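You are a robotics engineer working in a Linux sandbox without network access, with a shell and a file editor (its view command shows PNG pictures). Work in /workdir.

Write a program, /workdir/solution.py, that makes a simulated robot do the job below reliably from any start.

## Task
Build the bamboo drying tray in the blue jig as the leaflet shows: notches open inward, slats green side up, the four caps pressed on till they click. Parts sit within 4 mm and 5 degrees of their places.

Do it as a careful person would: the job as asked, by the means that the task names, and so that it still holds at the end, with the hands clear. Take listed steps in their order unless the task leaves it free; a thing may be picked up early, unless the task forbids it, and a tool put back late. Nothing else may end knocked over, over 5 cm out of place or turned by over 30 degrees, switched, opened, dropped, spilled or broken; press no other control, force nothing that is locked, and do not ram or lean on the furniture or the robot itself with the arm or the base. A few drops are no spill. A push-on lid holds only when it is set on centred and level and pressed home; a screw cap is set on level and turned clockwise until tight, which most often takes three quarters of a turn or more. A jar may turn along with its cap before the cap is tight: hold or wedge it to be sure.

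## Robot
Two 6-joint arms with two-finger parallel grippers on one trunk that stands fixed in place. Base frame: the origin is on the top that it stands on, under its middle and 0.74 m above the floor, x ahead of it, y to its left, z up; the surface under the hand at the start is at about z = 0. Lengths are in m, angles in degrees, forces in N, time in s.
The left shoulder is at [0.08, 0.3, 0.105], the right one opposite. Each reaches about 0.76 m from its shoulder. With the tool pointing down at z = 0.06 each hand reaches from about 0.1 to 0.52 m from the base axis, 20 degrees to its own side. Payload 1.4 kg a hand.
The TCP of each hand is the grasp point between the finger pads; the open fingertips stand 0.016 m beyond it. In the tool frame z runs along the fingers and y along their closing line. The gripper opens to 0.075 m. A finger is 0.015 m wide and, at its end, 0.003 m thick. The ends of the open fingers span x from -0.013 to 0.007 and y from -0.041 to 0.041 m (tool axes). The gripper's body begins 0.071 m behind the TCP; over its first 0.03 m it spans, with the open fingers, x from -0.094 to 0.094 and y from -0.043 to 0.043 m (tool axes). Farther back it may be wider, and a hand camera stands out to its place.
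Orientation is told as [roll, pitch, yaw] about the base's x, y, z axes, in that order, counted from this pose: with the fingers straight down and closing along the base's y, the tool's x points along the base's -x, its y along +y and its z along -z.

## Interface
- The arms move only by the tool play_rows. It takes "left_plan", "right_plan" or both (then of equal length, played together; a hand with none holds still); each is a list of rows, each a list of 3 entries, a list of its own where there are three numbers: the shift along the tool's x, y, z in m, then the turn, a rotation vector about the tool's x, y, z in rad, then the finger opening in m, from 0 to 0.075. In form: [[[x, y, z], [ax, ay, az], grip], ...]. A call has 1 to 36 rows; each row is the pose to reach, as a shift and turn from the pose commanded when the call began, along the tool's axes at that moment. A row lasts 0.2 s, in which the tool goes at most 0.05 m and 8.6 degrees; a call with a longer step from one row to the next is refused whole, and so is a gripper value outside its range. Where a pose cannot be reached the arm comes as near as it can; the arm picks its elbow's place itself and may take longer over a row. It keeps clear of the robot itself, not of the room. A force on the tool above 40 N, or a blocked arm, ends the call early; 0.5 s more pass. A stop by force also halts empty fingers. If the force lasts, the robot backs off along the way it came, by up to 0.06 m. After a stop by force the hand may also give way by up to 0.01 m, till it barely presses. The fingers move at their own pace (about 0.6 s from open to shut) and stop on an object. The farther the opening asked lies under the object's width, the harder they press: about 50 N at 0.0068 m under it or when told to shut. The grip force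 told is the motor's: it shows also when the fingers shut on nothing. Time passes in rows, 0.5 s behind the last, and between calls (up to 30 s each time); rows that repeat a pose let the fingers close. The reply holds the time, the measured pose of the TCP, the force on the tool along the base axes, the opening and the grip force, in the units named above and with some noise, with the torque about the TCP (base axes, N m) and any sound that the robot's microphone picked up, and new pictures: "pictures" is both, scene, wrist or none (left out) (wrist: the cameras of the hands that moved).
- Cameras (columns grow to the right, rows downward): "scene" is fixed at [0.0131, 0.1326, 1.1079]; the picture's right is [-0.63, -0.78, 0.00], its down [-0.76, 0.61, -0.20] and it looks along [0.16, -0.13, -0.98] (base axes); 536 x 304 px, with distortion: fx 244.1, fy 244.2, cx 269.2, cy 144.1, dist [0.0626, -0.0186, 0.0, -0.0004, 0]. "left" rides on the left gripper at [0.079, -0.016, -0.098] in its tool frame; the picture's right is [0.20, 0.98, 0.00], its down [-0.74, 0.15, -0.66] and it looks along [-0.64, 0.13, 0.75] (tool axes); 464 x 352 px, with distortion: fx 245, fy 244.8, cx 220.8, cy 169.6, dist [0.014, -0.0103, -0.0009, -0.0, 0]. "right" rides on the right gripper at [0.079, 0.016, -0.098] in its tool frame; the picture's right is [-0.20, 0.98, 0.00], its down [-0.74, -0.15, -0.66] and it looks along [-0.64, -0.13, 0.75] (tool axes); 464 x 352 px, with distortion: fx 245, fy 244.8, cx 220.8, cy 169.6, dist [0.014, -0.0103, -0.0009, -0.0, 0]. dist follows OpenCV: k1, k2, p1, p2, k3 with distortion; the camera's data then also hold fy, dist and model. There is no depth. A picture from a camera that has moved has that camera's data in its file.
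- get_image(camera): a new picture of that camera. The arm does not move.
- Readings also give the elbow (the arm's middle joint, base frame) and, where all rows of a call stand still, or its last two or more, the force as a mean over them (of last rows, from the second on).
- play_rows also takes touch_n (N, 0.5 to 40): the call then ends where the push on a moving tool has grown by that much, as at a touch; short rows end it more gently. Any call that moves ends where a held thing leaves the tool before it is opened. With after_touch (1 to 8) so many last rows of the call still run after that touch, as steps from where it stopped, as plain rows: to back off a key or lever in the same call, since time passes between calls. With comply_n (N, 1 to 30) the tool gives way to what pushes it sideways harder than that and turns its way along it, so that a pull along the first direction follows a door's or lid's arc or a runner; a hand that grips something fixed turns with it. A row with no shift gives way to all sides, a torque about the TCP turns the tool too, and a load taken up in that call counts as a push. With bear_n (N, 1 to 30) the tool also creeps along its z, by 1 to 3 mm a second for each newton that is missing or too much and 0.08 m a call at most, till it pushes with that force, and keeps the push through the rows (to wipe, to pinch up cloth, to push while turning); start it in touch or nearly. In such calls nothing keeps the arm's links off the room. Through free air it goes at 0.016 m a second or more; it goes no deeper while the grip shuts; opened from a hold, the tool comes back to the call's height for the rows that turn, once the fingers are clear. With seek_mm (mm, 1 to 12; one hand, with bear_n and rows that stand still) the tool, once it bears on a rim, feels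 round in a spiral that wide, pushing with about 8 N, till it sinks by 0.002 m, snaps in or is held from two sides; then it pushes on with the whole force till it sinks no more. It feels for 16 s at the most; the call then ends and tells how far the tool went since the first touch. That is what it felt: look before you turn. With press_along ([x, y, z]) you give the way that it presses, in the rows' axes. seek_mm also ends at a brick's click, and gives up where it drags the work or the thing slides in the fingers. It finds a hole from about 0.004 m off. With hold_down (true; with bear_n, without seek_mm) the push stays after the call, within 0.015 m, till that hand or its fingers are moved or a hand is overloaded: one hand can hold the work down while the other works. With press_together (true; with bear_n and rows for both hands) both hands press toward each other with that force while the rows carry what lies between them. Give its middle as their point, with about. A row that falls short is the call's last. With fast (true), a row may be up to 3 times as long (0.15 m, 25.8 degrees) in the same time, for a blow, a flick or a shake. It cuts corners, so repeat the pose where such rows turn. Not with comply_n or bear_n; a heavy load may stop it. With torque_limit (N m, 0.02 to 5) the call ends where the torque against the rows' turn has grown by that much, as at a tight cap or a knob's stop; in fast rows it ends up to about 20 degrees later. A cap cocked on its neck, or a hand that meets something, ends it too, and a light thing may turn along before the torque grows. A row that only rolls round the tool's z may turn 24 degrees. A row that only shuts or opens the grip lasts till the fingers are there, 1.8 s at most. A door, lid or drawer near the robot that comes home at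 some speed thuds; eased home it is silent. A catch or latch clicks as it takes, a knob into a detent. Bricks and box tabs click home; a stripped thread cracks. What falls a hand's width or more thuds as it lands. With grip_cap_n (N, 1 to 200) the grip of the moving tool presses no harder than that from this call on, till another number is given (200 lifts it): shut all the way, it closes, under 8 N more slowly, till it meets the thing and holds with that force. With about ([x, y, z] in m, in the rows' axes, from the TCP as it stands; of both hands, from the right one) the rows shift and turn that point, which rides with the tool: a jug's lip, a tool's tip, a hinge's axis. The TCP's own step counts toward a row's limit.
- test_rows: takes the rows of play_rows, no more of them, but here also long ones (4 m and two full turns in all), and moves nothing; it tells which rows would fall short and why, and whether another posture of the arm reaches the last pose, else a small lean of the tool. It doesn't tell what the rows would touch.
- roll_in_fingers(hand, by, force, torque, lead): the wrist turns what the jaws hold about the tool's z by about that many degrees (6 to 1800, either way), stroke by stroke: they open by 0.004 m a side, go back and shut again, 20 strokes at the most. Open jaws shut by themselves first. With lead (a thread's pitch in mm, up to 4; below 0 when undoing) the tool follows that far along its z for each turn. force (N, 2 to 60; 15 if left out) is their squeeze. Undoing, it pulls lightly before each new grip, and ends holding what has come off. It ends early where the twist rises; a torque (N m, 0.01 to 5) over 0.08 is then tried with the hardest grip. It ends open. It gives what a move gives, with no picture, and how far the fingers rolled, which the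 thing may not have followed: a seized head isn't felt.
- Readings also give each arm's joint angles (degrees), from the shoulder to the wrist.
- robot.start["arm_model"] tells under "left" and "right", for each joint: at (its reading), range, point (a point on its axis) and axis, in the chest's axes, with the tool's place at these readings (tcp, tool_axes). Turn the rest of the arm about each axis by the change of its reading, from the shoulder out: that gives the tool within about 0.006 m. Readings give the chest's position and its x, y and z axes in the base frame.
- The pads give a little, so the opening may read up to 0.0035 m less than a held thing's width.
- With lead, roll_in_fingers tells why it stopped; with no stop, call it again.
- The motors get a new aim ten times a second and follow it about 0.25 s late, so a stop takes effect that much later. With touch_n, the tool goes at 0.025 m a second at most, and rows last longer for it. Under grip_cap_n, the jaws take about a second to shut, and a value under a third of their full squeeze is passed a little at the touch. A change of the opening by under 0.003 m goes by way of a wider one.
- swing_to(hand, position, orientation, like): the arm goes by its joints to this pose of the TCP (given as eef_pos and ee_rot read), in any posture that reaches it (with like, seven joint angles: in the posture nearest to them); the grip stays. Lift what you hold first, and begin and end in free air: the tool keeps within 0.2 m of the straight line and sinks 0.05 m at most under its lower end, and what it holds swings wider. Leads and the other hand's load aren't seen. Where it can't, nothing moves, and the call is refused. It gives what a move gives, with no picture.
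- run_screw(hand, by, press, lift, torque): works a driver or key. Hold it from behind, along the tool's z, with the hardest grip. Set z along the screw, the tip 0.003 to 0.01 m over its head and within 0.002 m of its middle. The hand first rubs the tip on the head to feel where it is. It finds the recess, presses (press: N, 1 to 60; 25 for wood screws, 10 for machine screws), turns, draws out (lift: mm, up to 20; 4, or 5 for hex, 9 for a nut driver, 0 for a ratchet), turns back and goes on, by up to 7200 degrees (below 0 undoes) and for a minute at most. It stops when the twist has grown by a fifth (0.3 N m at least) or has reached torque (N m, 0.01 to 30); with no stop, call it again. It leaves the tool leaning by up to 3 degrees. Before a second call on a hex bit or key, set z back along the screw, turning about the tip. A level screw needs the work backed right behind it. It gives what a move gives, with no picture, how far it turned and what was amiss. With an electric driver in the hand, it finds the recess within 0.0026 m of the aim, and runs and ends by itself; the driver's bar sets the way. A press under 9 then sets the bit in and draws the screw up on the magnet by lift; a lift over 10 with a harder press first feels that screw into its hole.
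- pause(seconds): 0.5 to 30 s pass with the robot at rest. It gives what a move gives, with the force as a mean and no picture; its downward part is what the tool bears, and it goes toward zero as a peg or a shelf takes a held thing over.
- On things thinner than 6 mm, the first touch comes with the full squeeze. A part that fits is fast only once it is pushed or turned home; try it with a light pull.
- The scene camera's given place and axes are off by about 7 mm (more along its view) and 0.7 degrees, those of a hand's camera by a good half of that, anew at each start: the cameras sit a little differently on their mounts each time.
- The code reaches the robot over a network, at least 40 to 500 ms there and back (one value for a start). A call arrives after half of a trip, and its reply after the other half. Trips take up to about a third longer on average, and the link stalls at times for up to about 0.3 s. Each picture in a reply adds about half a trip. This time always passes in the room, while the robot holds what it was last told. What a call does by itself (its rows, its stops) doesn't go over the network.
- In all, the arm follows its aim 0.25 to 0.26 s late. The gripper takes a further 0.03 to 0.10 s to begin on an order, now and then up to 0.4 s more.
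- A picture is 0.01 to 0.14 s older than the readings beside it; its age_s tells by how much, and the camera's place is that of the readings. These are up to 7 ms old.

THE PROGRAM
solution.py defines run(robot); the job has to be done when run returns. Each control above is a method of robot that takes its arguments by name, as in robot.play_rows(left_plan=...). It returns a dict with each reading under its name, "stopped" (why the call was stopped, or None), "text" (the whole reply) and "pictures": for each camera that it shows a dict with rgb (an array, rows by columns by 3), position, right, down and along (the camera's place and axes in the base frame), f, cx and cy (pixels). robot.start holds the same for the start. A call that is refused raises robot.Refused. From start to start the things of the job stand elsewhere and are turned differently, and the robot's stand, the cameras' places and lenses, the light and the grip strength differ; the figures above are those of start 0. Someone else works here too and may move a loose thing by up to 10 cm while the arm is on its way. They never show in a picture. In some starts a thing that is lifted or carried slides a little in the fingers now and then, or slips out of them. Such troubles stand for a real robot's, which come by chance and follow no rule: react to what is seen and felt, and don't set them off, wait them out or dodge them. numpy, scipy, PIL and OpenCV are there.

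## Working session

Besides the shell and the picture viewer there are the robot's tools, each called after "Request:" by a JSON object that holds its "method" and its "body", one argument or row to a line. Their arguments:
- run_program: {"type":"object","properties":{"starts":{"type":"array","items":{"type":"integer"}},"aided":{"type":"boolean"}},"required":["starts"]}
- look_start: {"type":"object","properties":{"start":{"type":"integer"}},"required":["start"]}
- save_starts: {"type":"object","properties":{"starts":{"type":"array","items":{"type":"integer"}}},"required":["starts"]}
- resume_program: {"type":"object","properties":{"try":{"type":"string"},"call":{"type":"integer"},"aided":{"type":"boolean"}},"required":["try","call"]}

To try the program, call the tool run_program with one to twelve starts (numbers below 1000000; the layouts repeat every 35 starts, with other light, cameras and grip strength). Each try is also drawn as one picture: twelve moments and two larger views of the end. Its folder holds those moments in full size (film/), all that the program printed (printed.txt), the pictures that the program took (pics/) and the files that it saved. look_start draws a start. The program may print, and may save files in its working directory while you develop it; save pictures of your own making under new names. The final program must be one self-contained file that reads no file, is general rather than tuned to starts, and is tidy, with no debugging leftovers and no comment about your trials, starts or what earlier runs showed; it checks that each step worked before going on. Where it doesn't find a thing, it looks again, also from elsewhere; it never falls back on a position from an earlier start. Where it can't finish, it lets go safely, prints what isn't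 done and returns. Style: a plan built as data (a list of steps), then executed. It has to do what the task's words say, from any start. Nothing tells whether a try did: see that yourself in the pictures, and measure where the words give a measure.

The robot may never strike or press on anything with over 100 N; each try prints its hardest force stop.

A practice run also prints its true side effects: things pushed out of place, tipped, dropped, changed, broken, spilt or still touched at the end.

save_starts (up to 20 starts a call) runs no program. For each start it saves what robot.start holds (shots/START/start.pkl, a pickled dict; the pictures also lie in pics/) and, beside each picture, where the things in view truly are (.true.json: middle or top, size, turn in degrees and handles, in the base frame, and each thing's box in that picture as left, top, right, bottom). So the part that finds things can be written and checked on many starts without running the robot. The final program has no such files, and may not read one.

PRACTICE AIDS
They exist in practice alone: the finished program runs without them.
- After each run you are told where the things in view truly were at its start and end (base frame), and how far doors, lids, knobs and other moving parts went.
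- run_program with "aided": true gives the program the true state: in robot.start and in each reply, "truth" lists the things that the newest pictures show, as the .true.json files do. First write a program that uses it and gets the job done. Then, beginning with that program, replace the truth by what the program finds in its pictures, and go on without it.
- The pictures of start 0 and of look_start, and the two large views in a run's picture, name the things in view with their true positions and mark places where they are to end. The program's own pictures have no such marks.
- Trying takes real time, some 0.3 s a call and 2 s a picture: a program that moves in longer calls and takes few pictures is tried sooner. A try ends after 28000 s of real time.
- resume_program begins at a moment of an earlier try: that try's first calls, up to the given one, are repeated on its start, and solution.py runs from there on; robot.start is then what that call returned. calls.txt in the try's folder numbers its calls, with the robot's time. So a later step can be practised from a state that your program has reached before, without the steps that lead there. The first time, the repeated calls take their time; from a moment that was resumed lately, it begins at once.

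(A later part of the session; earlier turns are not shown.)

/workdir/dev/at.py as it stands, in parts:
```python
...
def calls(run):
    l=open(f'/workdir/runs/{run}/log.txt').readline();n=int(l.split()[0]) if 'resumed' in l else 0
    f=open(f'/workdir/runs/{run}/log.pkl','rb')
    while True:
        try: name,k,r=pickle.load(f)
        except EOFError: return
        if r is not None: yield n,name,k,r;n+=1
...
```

```bash
cd /workdir && cat dev/make.py dev/harness.py dev/wrap.py dev/fake.py dev/at.py dev/pics.py dev/raw.py dev/t4.py dev/show.py; rm -f dev/cal3.pkl dev/cal4.pkl; df -h . ; ls runs
```

```text
import glob,sys
s=''.join(open(f).read() for f in sorted(glob.glob('/workdir/src/*.py'))).rstrip()+'\n'
open('/workdir/dev/core.py','w').write(s)
if len(sys.argv)>1 and sys.argv[1]=='final': open('/workdir/solution.py','w').write(s)
"""dev harness: logs to log.txt, records calls, checkpoints before each step, resumes from them"""
import kin,core,shutil,pickle,glob,time,os,traceback,json
import numpy as np
def save(job,R,fn):
    class P(pickle.Pickler):
        def persistent_id(s,o): return 'R' if o is R else None
    P(open(fn,'wb')).dump(job)
def restore(R,fn):
    class U(pickle.Unpickler):
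        def persistent_load(s,i): return R
    return U(open(fn,'rb')).load()
class Rec(kin.Rec):
    t=0
    def __getattr__(s,name):
        g=kin.Rec.__getattr__(s,name)
        def h(**k):
            r=g(**k);s.t=r.get('time_s',s.t);return r
        return h
def run(robot):
    cfg=json.load(open('/workdir/dev/cfg.json')) if os.path.exists('/workdir/dev/cfg.json') else {}
    shutil.copy('/workdir/dev/core.py','core_used.py');R=Rec(robot);f=open('log.txt','w');t0=time.time()
    def log(*w): print(f'{R.n:4d} {R.t:6.0f} {time.time()-t0:5.0f}|',*w,file=f,flush=True)
    core.log=log;co=core.Job.carry_out
    def carry_out(job,step):
        k=core.make_plan().index(step)
        if k>=cfg.get('until',99): return False
        R.n0=R.n;save(job,R,f'ckpt_{k:02d}_call{R.n}_t{R.t:.1f}.pkl');return co(job,step)
    core.Job.carry_out=carry_out
    if cfg.get('hook'): __import__(cfg['hook']).install(core,R,cfg)
    try:
        if R.start['time_s']>0:
            fn=sorted(glob.glob(f"/workdir/runs/*/ckpt_*_t{R.start['time_s']:.1f}.pkl"))[0];b=os.path.basename(fn).split('_')
            R.n=int(b[2][4:]);job=restore(R,fn);log('resumed',fn);job.run(core.make_plan()[int(b[1]):])
        else: core.run(R)
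    except Exception: log(traceback.format_exc());print(traceback.format_exc()[-600:])
    log('END');print('END calls',R.n,'sim',R.t,'real',round(time.time()-t0),'cpu',round(time.process_time()))
import os;os.environ['OPENBLAS_NUM_THREADS']='1'
import sys; sys.path.insert(0,'/workdir/dev')
import harness
def run(robot): harness.run(robot)
"""kinematic stand-in with flat rendering: only for catching coding errors. usage: fake.py layout [event ...]"""
from replay import *
import time,pickle,copy
import core
from core import *
from t4 import layout
RGB=np.linalg.inv(np.array([[0.3,0.5,0.2],[1,-1,0],[0.5,0.5,-1]]).T)
class Fake:
    class Refused(Exception): pass
    def __init__(s,i,events={}):
        s.start=pickle.load(open(f'../shots/{i}/start.pkl','rb'));s.W,tb,_,_=layout(i);s.n=0;s.np=0;s.t=0;s.events=events;s.picks=0
        s.things=[['jig',np.eye(4),None]]+[[k,T,None] for k,T in tb]
        while sum(t[0]=='cap' for t in s.things)<4: s.things.append(['cap',flat(-.135,-.05*len(s.things)+.9,0),None])
        s.T={h:tool_reading(s.start,h) for h in SHOULDER};s.w={h:.075 for h in SHOULDER}
        s.mount={h:inverse(s.T[h])@Picture(s.start['pictures'][h]).pose for h in SHOULDER};s.rng=np.random.default_rng(0);s.rays={}
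        s.start=dict(s.start);s.start['pictures']=dict(s.start['pictures'],**{h:s.render(h) for h in SHOULDER})
    def world(s,t): return s.W@s.T[t[2]]@t[1] if t[2] else t[1]
    def render(s,h):
        s.np+=1;d=dict(s.start['pictures'][h]);C=s.T[h]@s.mount[h];d.update(position=C[:3,3],right=C[:3,0],down=C[:3,1],along=C[:3,2])
        p=Picture(d);p.pose=s.W@C;tool=s.W@s.T[h];w,H=p.size
        if h not in s.rays: s.rays[h]=p.rays(np.mgrid[0:H,0:w][::-1].reshape(2,-1).T*1.)
        bodies=[(SHAPES[t[0]],s.world(t)) for t in s.things]+[*zip(FINGERS[h],[tool@pose((0,k*s.w[h]/2,0)) for k in(1,-1)]),(PALM,tool)]
        near,paint,facing,_=p.cast(bodies,s.rays[h]);c=PAINT[paint]-(0.72*(1-np.abs(facing))*(paint<HOLE))[:,None]*[1,0,0]
        d['rgb']=(cv2.GaussianBlur((np.exp(c@RGB)-6).reshape(H,w,3),(0,0),.7)+s.rng.normal(0,1.5,(H,w,3))).clip(0,255).astype(np.uint8);return d
    def get_image(s,camera): return {'pictures':{camera:s.start['pictures']['scene'] if camera=='scene' else s.render(camera)}}
    def swing_to(s,hand,**k): return s.play_rows(**{hand+'_plan':[[[0,0,0],[0,0,0],s.g]]})
    def rest(s,t):
        T=s.world(t);t[2]=None;z=T[2,3];lv=np.array([0,.012]+[LEVEL[t[0]]]);t[1]=levelled(T,lv[np.abs(lv-z).argmin()])
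    def play_rows(s,pictures=None,left_plan=None,right_plan=None,**k):
        s.n+=1;h='left' if left_plan else 'right';rows=left_plan or right_plan;assert len(rows)<=36;T0=last=s.T[h];text='';stopped=None;s.t+=.2*len(rows)+.8
        held=[t for t in s.things if t[2]==h]
        for sh,ro,g in rows:
            T=T0@pose(sh,turn(ro));d=step_to(last,T);assert np.linalg.norm(d[:3])<.05 and np.linalg.norm(d[3:])<8.6*DEG and 0<=g<=.075,d;last=T
            q,bent=joints_for(h,T)
            if bent<0 or (q<LIMITS[:,0]-DEG).any() or (q>LIMITS[:,1]+DEG).any(): print('!! out of reach',np.degrees(q))
            if body_gap(h,q,T)<-.005: print('!! body',body_gap(h,q,T))
        s.T[h]=T;tool=s.W@T;s.g=g
        if held and g>s.w[h]: s.rest(held[0]);held=[]
        if held and held[0][0]=='cap' and s.world(held[0])[2,3]<(.06 if 'bear_n' in k else .052) and np.abs(np.abs(tool[:2,3])-[PIN_X,PIN_Y]).max()<.02: text='click'
        if not held and g<s.w[h]:
            for t in s.things[1:]:
                p=apply(inverse(t[1])@tool,[PAD+[0,0,.004]])[0];L,Wd,H=SIZE[t[0]]
                if not t[2] and abs(p[0])<L/2 and abs(p[1])<s.w[h]/2 and 0<p[2]<H+.001 and g<Wd<s.w[h]: t[1]=clamped(inverse(tool)@t[1],t[0]=='cap');t[2]=h;held=[t];s.picks+=1;s.since=s.n;break
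        for key in list(s.events):
            if s.events[key](s,h,held): del s.events[key];held=[t for t in s.things if t[2]==h];stopped='lost' if key.startswith('drop') else None
        s.w[h]=SIZE[held[0][0]][1]-.001 if held else g
        r={'stopped':stopped,'text':text,'pictures':{h:s.render(h)} if pictures and not stopped else {}}
        for h in SHOULDER: r.update({h+'_eef_pos':s.T[h][:3,3],h+'_ee_rot':Rotation.from_matrix(s.T[h][:3,:3]@TOOL_DOWN).as_euler('xyz',degrees=True),h+'_gripper_width':s.w[h],h+'_wrist_force':[0,0,0],h+'_joint angles':[0]*7})
        return r
if __name__=='__main__':
    f=Fake(int(sys.argv[1]));t=time.time();core.run(f);print('calls',f.n,'pics',f.np,'simtime',f.t,'cpu',time.time()-t)
"""at(run,N): the job as it stood at the look after call N (replayed from the last checkpoint with the run's own core)"""
import sys,glob,pickle,importlib.util,os
os.environ['OPENBLAS_NUM_THREADS']='1'
import numpy as np
class End(Exception): pass
class Refused(Exception): pass
def calls(run):
    l=open(f'/workdir/runs/{run}/log.txt').readline();n=int(l.split()[0]) if 'resumed' in l else 0
    f=open(f'/workdir/runs/{run}/log.pkl','rb')
    while True:
        try: name,k,r=pickle.load(f)
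        except EOFError: return
        if r is not None: yield n,name,k,r;n+=1
class R:
    Refused=Refused
    def __init__(s,run,n0,stop):
        s.it=calls(run);s.n=n0;s.stop=stop
        for n,_,_,r in s.it:
            if n==0 or not hasattr(s,'start'): s.start=r
            if n>=n0: break
    def __getattr__(s,name):
        if name.startswith('_') or name=='start': raise AttributeError(name)
        def f(**k):
            if s.n>=s.stop: raise End
            s.n,nm,k0,r=next(s.it)
            assert nm==name,(s.n,nm,name)
            return r
        return f
def core_of(run):
    sp=importlib.util.spec_from_file_location('core',f'/workdir/runs/{run}/core_used.py');C=importlib.util.module_from_spec(sp);sys.modules['core']=C;sp.loader.exec_module(C);return C
def at(run,N,C=None,method='look'):
    C=C or core_of(run);C.log=lambda *a:None
    cks=[(int(os.path.basename(f).split('_')[2][4:]),f) for f in glob.glob(f'/workdir/runs/{run}/ckpt_*')]
    n0,fn=max([c for c in cks if c[0]<N],default=(0,None));r=R(run,n0,N+(method!='look')*999)
    class U(pickle.Unpickler):
        def persistent_load(s,i): return r
    got=[];cls=C.Eyes if hasattr(C.Eyes,method) else C.Job;orig=getattr(cls,method)
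    def look(self,*a,**k):
        if r.n>=N: got.append((a,k));raise End
        return orig(self,*a,**k)
    setattr(cls,method,look)
    try:
        if fn: job=U(open(fn,'rb')).load();job.run(C.make_plan()[int(os.path.basename(fn).split('_')[1]):])
        else: job=C.Job(r);job.prepare();job.run(C.make_plan())
    except End: pass
    setattr(cls,method,orig)
    return C,job,got[0] if got else None
"""pics.py RUN cols scale x0 y0 x1 y1 call... : wrist pictures (upright) of these calls (a-b ranges allowed)"""
import sys,pickle,numpy as np,cv2
from mont import mont
run=sys.argv[1];cols=int(sys.argv[2]);sc=float(sys.argv[3]);x0,y0,x1,y1=map(int,sys.argv[4:8]);want=set()
for a in sys.argv[8:]:
    a=a.split('-');want|=set(range(int(a[0]),int(a[-1])+1))
f=open(f'/workdir/runs/{run}/log.pkl','rb');ims=[]
import re
n=int(open(f'/workdir/runs/{run}/log.txt').readline().split()[0]) if 'resumed' in open(f'/workdir/runs/{run}/log.txt').readline() else 0
while n<=max(want):
    try: name,k,r=pickle.load(f)
    except EOFError: break
    if r is None: continue
    if n in want:
        for c,p in (r.get('pictures') or {}).items():
            im=np.asarray(p['rgb'])[:,:,::-1]
            if c!='scene': im=im[::-1,::-1][y0:y1,x0:x1]
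            im=cv2.resize(np.ascontiguousarray(im),None,fx=sc,fy=sc,interpolation=cv2.INTER_CUBIC)
            cv2.putText(im,f'{n} {c}',(3,14),0,0.5,(0,255,255),1);ims.append(im)
    n+=1
mont(ims,'/workdir/tmp/a.png',cols,1)
"""raw.py RUN a b [full]: readings of calls a..b"""
import sys,pickle,numpy as np
run=sys.argv[1];a,b=int(sys.argv[2]),int(sys.argv[3])
l=open(f'/workdir/runs/{run}/log.txt').readline();n=int(l.split()[0]) if 'resumed' in l else 0
f=open(f'/workdir/runs/{run}/log.pkl','rb')
while n<=b:
    try: name,k,r=pickle.load(f)
    except EOFError: break
    if r is None: continue
    if n>=a:
        s='left' if 'left_plan' in k or k.get('hand')=='left' else 'right'
        extra={x:v for x,v in k.items() if 'plan' not in x and x not in('position','orientation','like','hand','pictures')}
        print(n,name,s,r.get('time_s'),r.get(s+'_eef_pos'),r.get(s+'_ee_rot'),r.get(s+'_wrist_force'),r.get(s+'_gripper_width'),r.get(s+'_grasp_force'),extra,'|',r['text'].split('time_s')[0].strip()[:200],'|',r['text'].split('chest axes')[-1].split('\n',1)[-1][:200].replace('\n',' / ') )
        if len(sys.argv)>4: print(r['text'])
    n+=1
"""planner on true layouts"""
from replay import *
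import time,pickle,json
from core import *
from shapes import truth_bodies
from t2 import cimg,mark
from show import *
class R: pass
def layout(i):
    fn=f'/workdir/tmp/lay{i}.pkl'
    if os.path.exists(fn): return pickle.load(open(fn,'rb'))
    st=pickle.load(open(f'../shots/{i}/start.pkl','rb'));r=R();r.start=st;r.get_image=lambda camera:st
    e=Eyes(r);T=squared(e.scene_chart().find('jig')[0][1]);T=pose(T[:3,3])
    for a in e.belief.arms.values(): a.anchor=inverse(T)@a.anchor
    ch=e.scene_chart();W=e.belief.arms['right'].base_pose()
    tb=[(k,W@T) for k,T in truth_bodies(json.load(open(f'../shots/{i}/pics/000_scene.true.json'))['things'])]
    for k,T in tb:
        if e.belief.missing(k): e.belief.missing(k)[0].put(T,on_table(0,0))
    fo=ch.foreign()
    for s,T in ch.find('cap',e.belief.parts):
        if len([1 for k,_ in tb if k=='cap'])<4 and abs(T[1,3])<.36 and -.2<T[0,3]<.33 and fo[cells_of(T[:3,3])]==0 and Room(e.belief,fo).clearance(T[None],np.array([[0,0,.005]]),.03)[0]>.02: tb.append(('cap',T))
    pickle.dump((W,tb,ch.bare()|(ch.sharp==0),fo),open(fn,'wb'));return layout(i)
SL={'batten':[flat(0,y,0,.012) for y in(-PIN_Y,PIN_Y)],'rail':[flat(x,0,np.sign(x)*np.pi/2,.026) for x in(-PIN_X,PIN_X)],'slat':[flat(0,k*PITCH,0,.036) for k in range(-4,5)],
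 'strip':[flat(x,0,np.pi/2,.046) for x in(-PIN_X,PIN_X)],'cap':[flat(x,y,0,.056) for x in(-PIN_X,PIN_X) for y in(-PIN_Y,PIN_Y)]}
if __name__=='__main__':
  for i in map(int,sys.argv[1:]):
    W,tb,bare,fo=layout(i);st=pickle.load(open(f'../shots/{i}/start.pkl','rb'));B=Belief(st,W);bare=bare.astype(np.uint8);t=time.time()
    for k,T in tb:
        if B.missing(k): B.missing(k)[0].put(T,on_table(0,0));cover(bare,apply(T,box_corners(k,.012)),1)
    out=[]
    for k,slots in SL.items():
        for j,G in enumerate(slots):
          for n in range(4):
            ps=[p for p in B.parts if p.kind==k and p.slot is None]
            if not ps: break
            pl=sorted([Planner(B,fo,bare,p) for p in ps],key=lambda p:p.start.min())[:2]
            m=min((p.move_to(G@likes(k)) for p in pl),key=lambda m:m.cost)
            tilt=np.degrees(np.arccos(-m.tool[2,2]))
            if m.cost>3 or not m.final: out.append("%s%d:%s%.1f(%.1f) t%d%s o%d%s"%(k[:2],j,m.side[0],m.cost,[p for p in pl if p.part is m.part][0].start.min(),tilt,' sw%d'%np.degrees(m.swing) if m.swing else '',(m.opening-SIZE[k][1])*1000,'' if m.final else ' R'))
            if m.cost>=NEVER: m.final=True;m.target=G
            m.part.put(m.target,on_table(0,0))
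            if m.final: m.part.slot=j;break
    print(i,W[:2,3].round(2),'%ds'%(time.time()-t),' | '.join(out),flush=True)
import cv2,numpy as np
from mont import mont
def draw(pic,scale=2,text='',flip=True):
    import core as C
    im=cv2.resize(np.ascontiguousarray(pic.image[:,:,::-1].clip(0,255).astype(np.uint8)),None,fx=scale,fy=scale,interpolation=cv2.INTER_CUBIC)
    if hasattr(pic,'edges'):
        E=pic.edges;moved,_=E.measure(pic.bodies);w=E.match(moved,np.full(len(moved),.7))[1]
        T=np.array([T for _,T in pic.bodies])[E.body];u=(pic.pixels(pic.local(C.apply(T,E.point[:,None])[:,0]))+.5)*scale-.5
        for a,o in zip(u,w): cv2.circle(im,tuple(np.round(a*4).astype(int)),3,(0,255,0) if o>.5 else (0,0,255),-1,cv2.LINE_AA,2)
    if flip: im=np.ascontiguousarray(im[::-1,::-1])
    cv2.putText(im,text,(4,20),0,.6,(0,255,255),1,cv2.LINE_AA)
    return im
Filesystem      Size  Used Avail Use% Mounted on
/dev/vda        252G  4.5G   77G   6% /
002_start1
004_start1
005_start1
006_start1
006_start13
006_start4
007_start1
007_start4
008_start1
009_start0
009_start20
009_start4
010_start0
010_start2
010_start4
011_start2
011_start4
012_start11
012_start2
012_start20
012_start7
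```

```bash
cd /workdir/dev && cat kin.py | sed -n '/class Rec/,$p'; cat replay.py; python3 - <<'E'
from at import calls
import collections
for run in ('012_start7','012_start2','012_start11','012_start20'):
    for n,name,k,r in calls(run):
        if 'heard' in r.get('text','') or r.get('stopped'):
            s='left' if 'left_plan' in k else 'right'
            print(run,n,name,repr(r.get('stopped')),'|',r.get('heard'),'|',[l for l in r['text'].splitlines() if 'heard' in l],r.get(s+'_gripper_width'))
print(r.keys())
E
```

```text
class Rec:
    """records every call for offline study"""
    def __init__(s,robot,fn='log.pkl'):
        s.r=robot;s.start=robot.start;s.Refused=robot.Refused;s.f=open(fn,'wb');s.n=0
        pickle.dump(('start',{},dict(robot.start)),s.f)
    def note(s,name,**k):
        pickle.dump((name,k,None),s.f);s.f.flush()
    def __getattr__(s,name):
        f=getattr(s.r,name)
        def g(**k):
            r=f(**k);s.n+=1
            pickle.dump((name,k,dict(r)),s.f);s.f.flush()
            return r
        return g
def load(fn):
    out=[]
    with open(fn,'rb') as f:
        while True:
            try: out.append(pickle.load(f))
            except EOFError: return out
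import os;os.environ['OPENBLAS_NUM_THREADS']='1'
import kin,importlib.util,sys,numpy as np
np.set_printoptions(precision=3,suppress=True,linewidth=200)
class End(BaseException): pass
class Replay:
    class Refused(Exception): pass
    def __init__(s,run,upto=10**9):
        s.L=[l for l in kin.load(f'/workdir/runs/{run}/log.pkl') if l[2] is not None];s.start=s.L[0][2];s.n=0;s.upto=upto
    def note(s,*a,**k): pass
    def __getattr__(s,name):
        def g(**k):
            if s.n+1>=len(s.L) or s.n>=s.upto: raise End()
            s.n+=1;assert s.L[s.n][0]==name,(s.n,name,s.L[s.n][0]);return s.L[s.n][2]
        return g
def used(run):
    sp=importlib.util.spec_from_file_location('core',f'/workdir/runs/{run}/core_used.py');m=importlib.util.module_from_spec(sp);sys.modules['core']=m;sp.loader.exec_module(m);return m
012_start11 231 play_rows 'stopped in row 8 (right hand): the held thing left the tool; the commanded pose is now the measured one' | None | [] 0.0003
012_start11 410 play_rows 'stopped in row 8 (right hand): the held thing left the tool; the commanded pose is now the measured one' | None | [] 0.0
012_start20 199 play_rows 'stopped in row 9 (right hand): the held thing left the tool; the commanded pose is now the measured one' | None | [] 0.0
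012_start20 531 play_rows None | snap | ['heard: snap'] 0.0164
012_start20 636 play_rows 'stopped in row 6 (left hand): the arm was blocked (hand on something outside); the commanded pose is now the measured one' | None | [] 0.0315
dict_keys(['stopped', 'text', 'time_s', 'left_eef_pos', 'left_ee_rot', 'left_wrist_force', 'left_mean force', 'left_moment', 'left_gripper_width', 'left_grasp_force', 'left_joint angles', 'left_elbow', 'right_eef_pos', 'right_ee_rot', 'right_wrist_force', 'right_mean force', 'right_moment', 'right_gripper_width', 'right_grasp_force', 'right_joint angles', 'right_elbow', "left joints allow a turn about the tool's z of", 'chest position', 'chest axes', 'stops so far', 'truth', 'pictures'])
```

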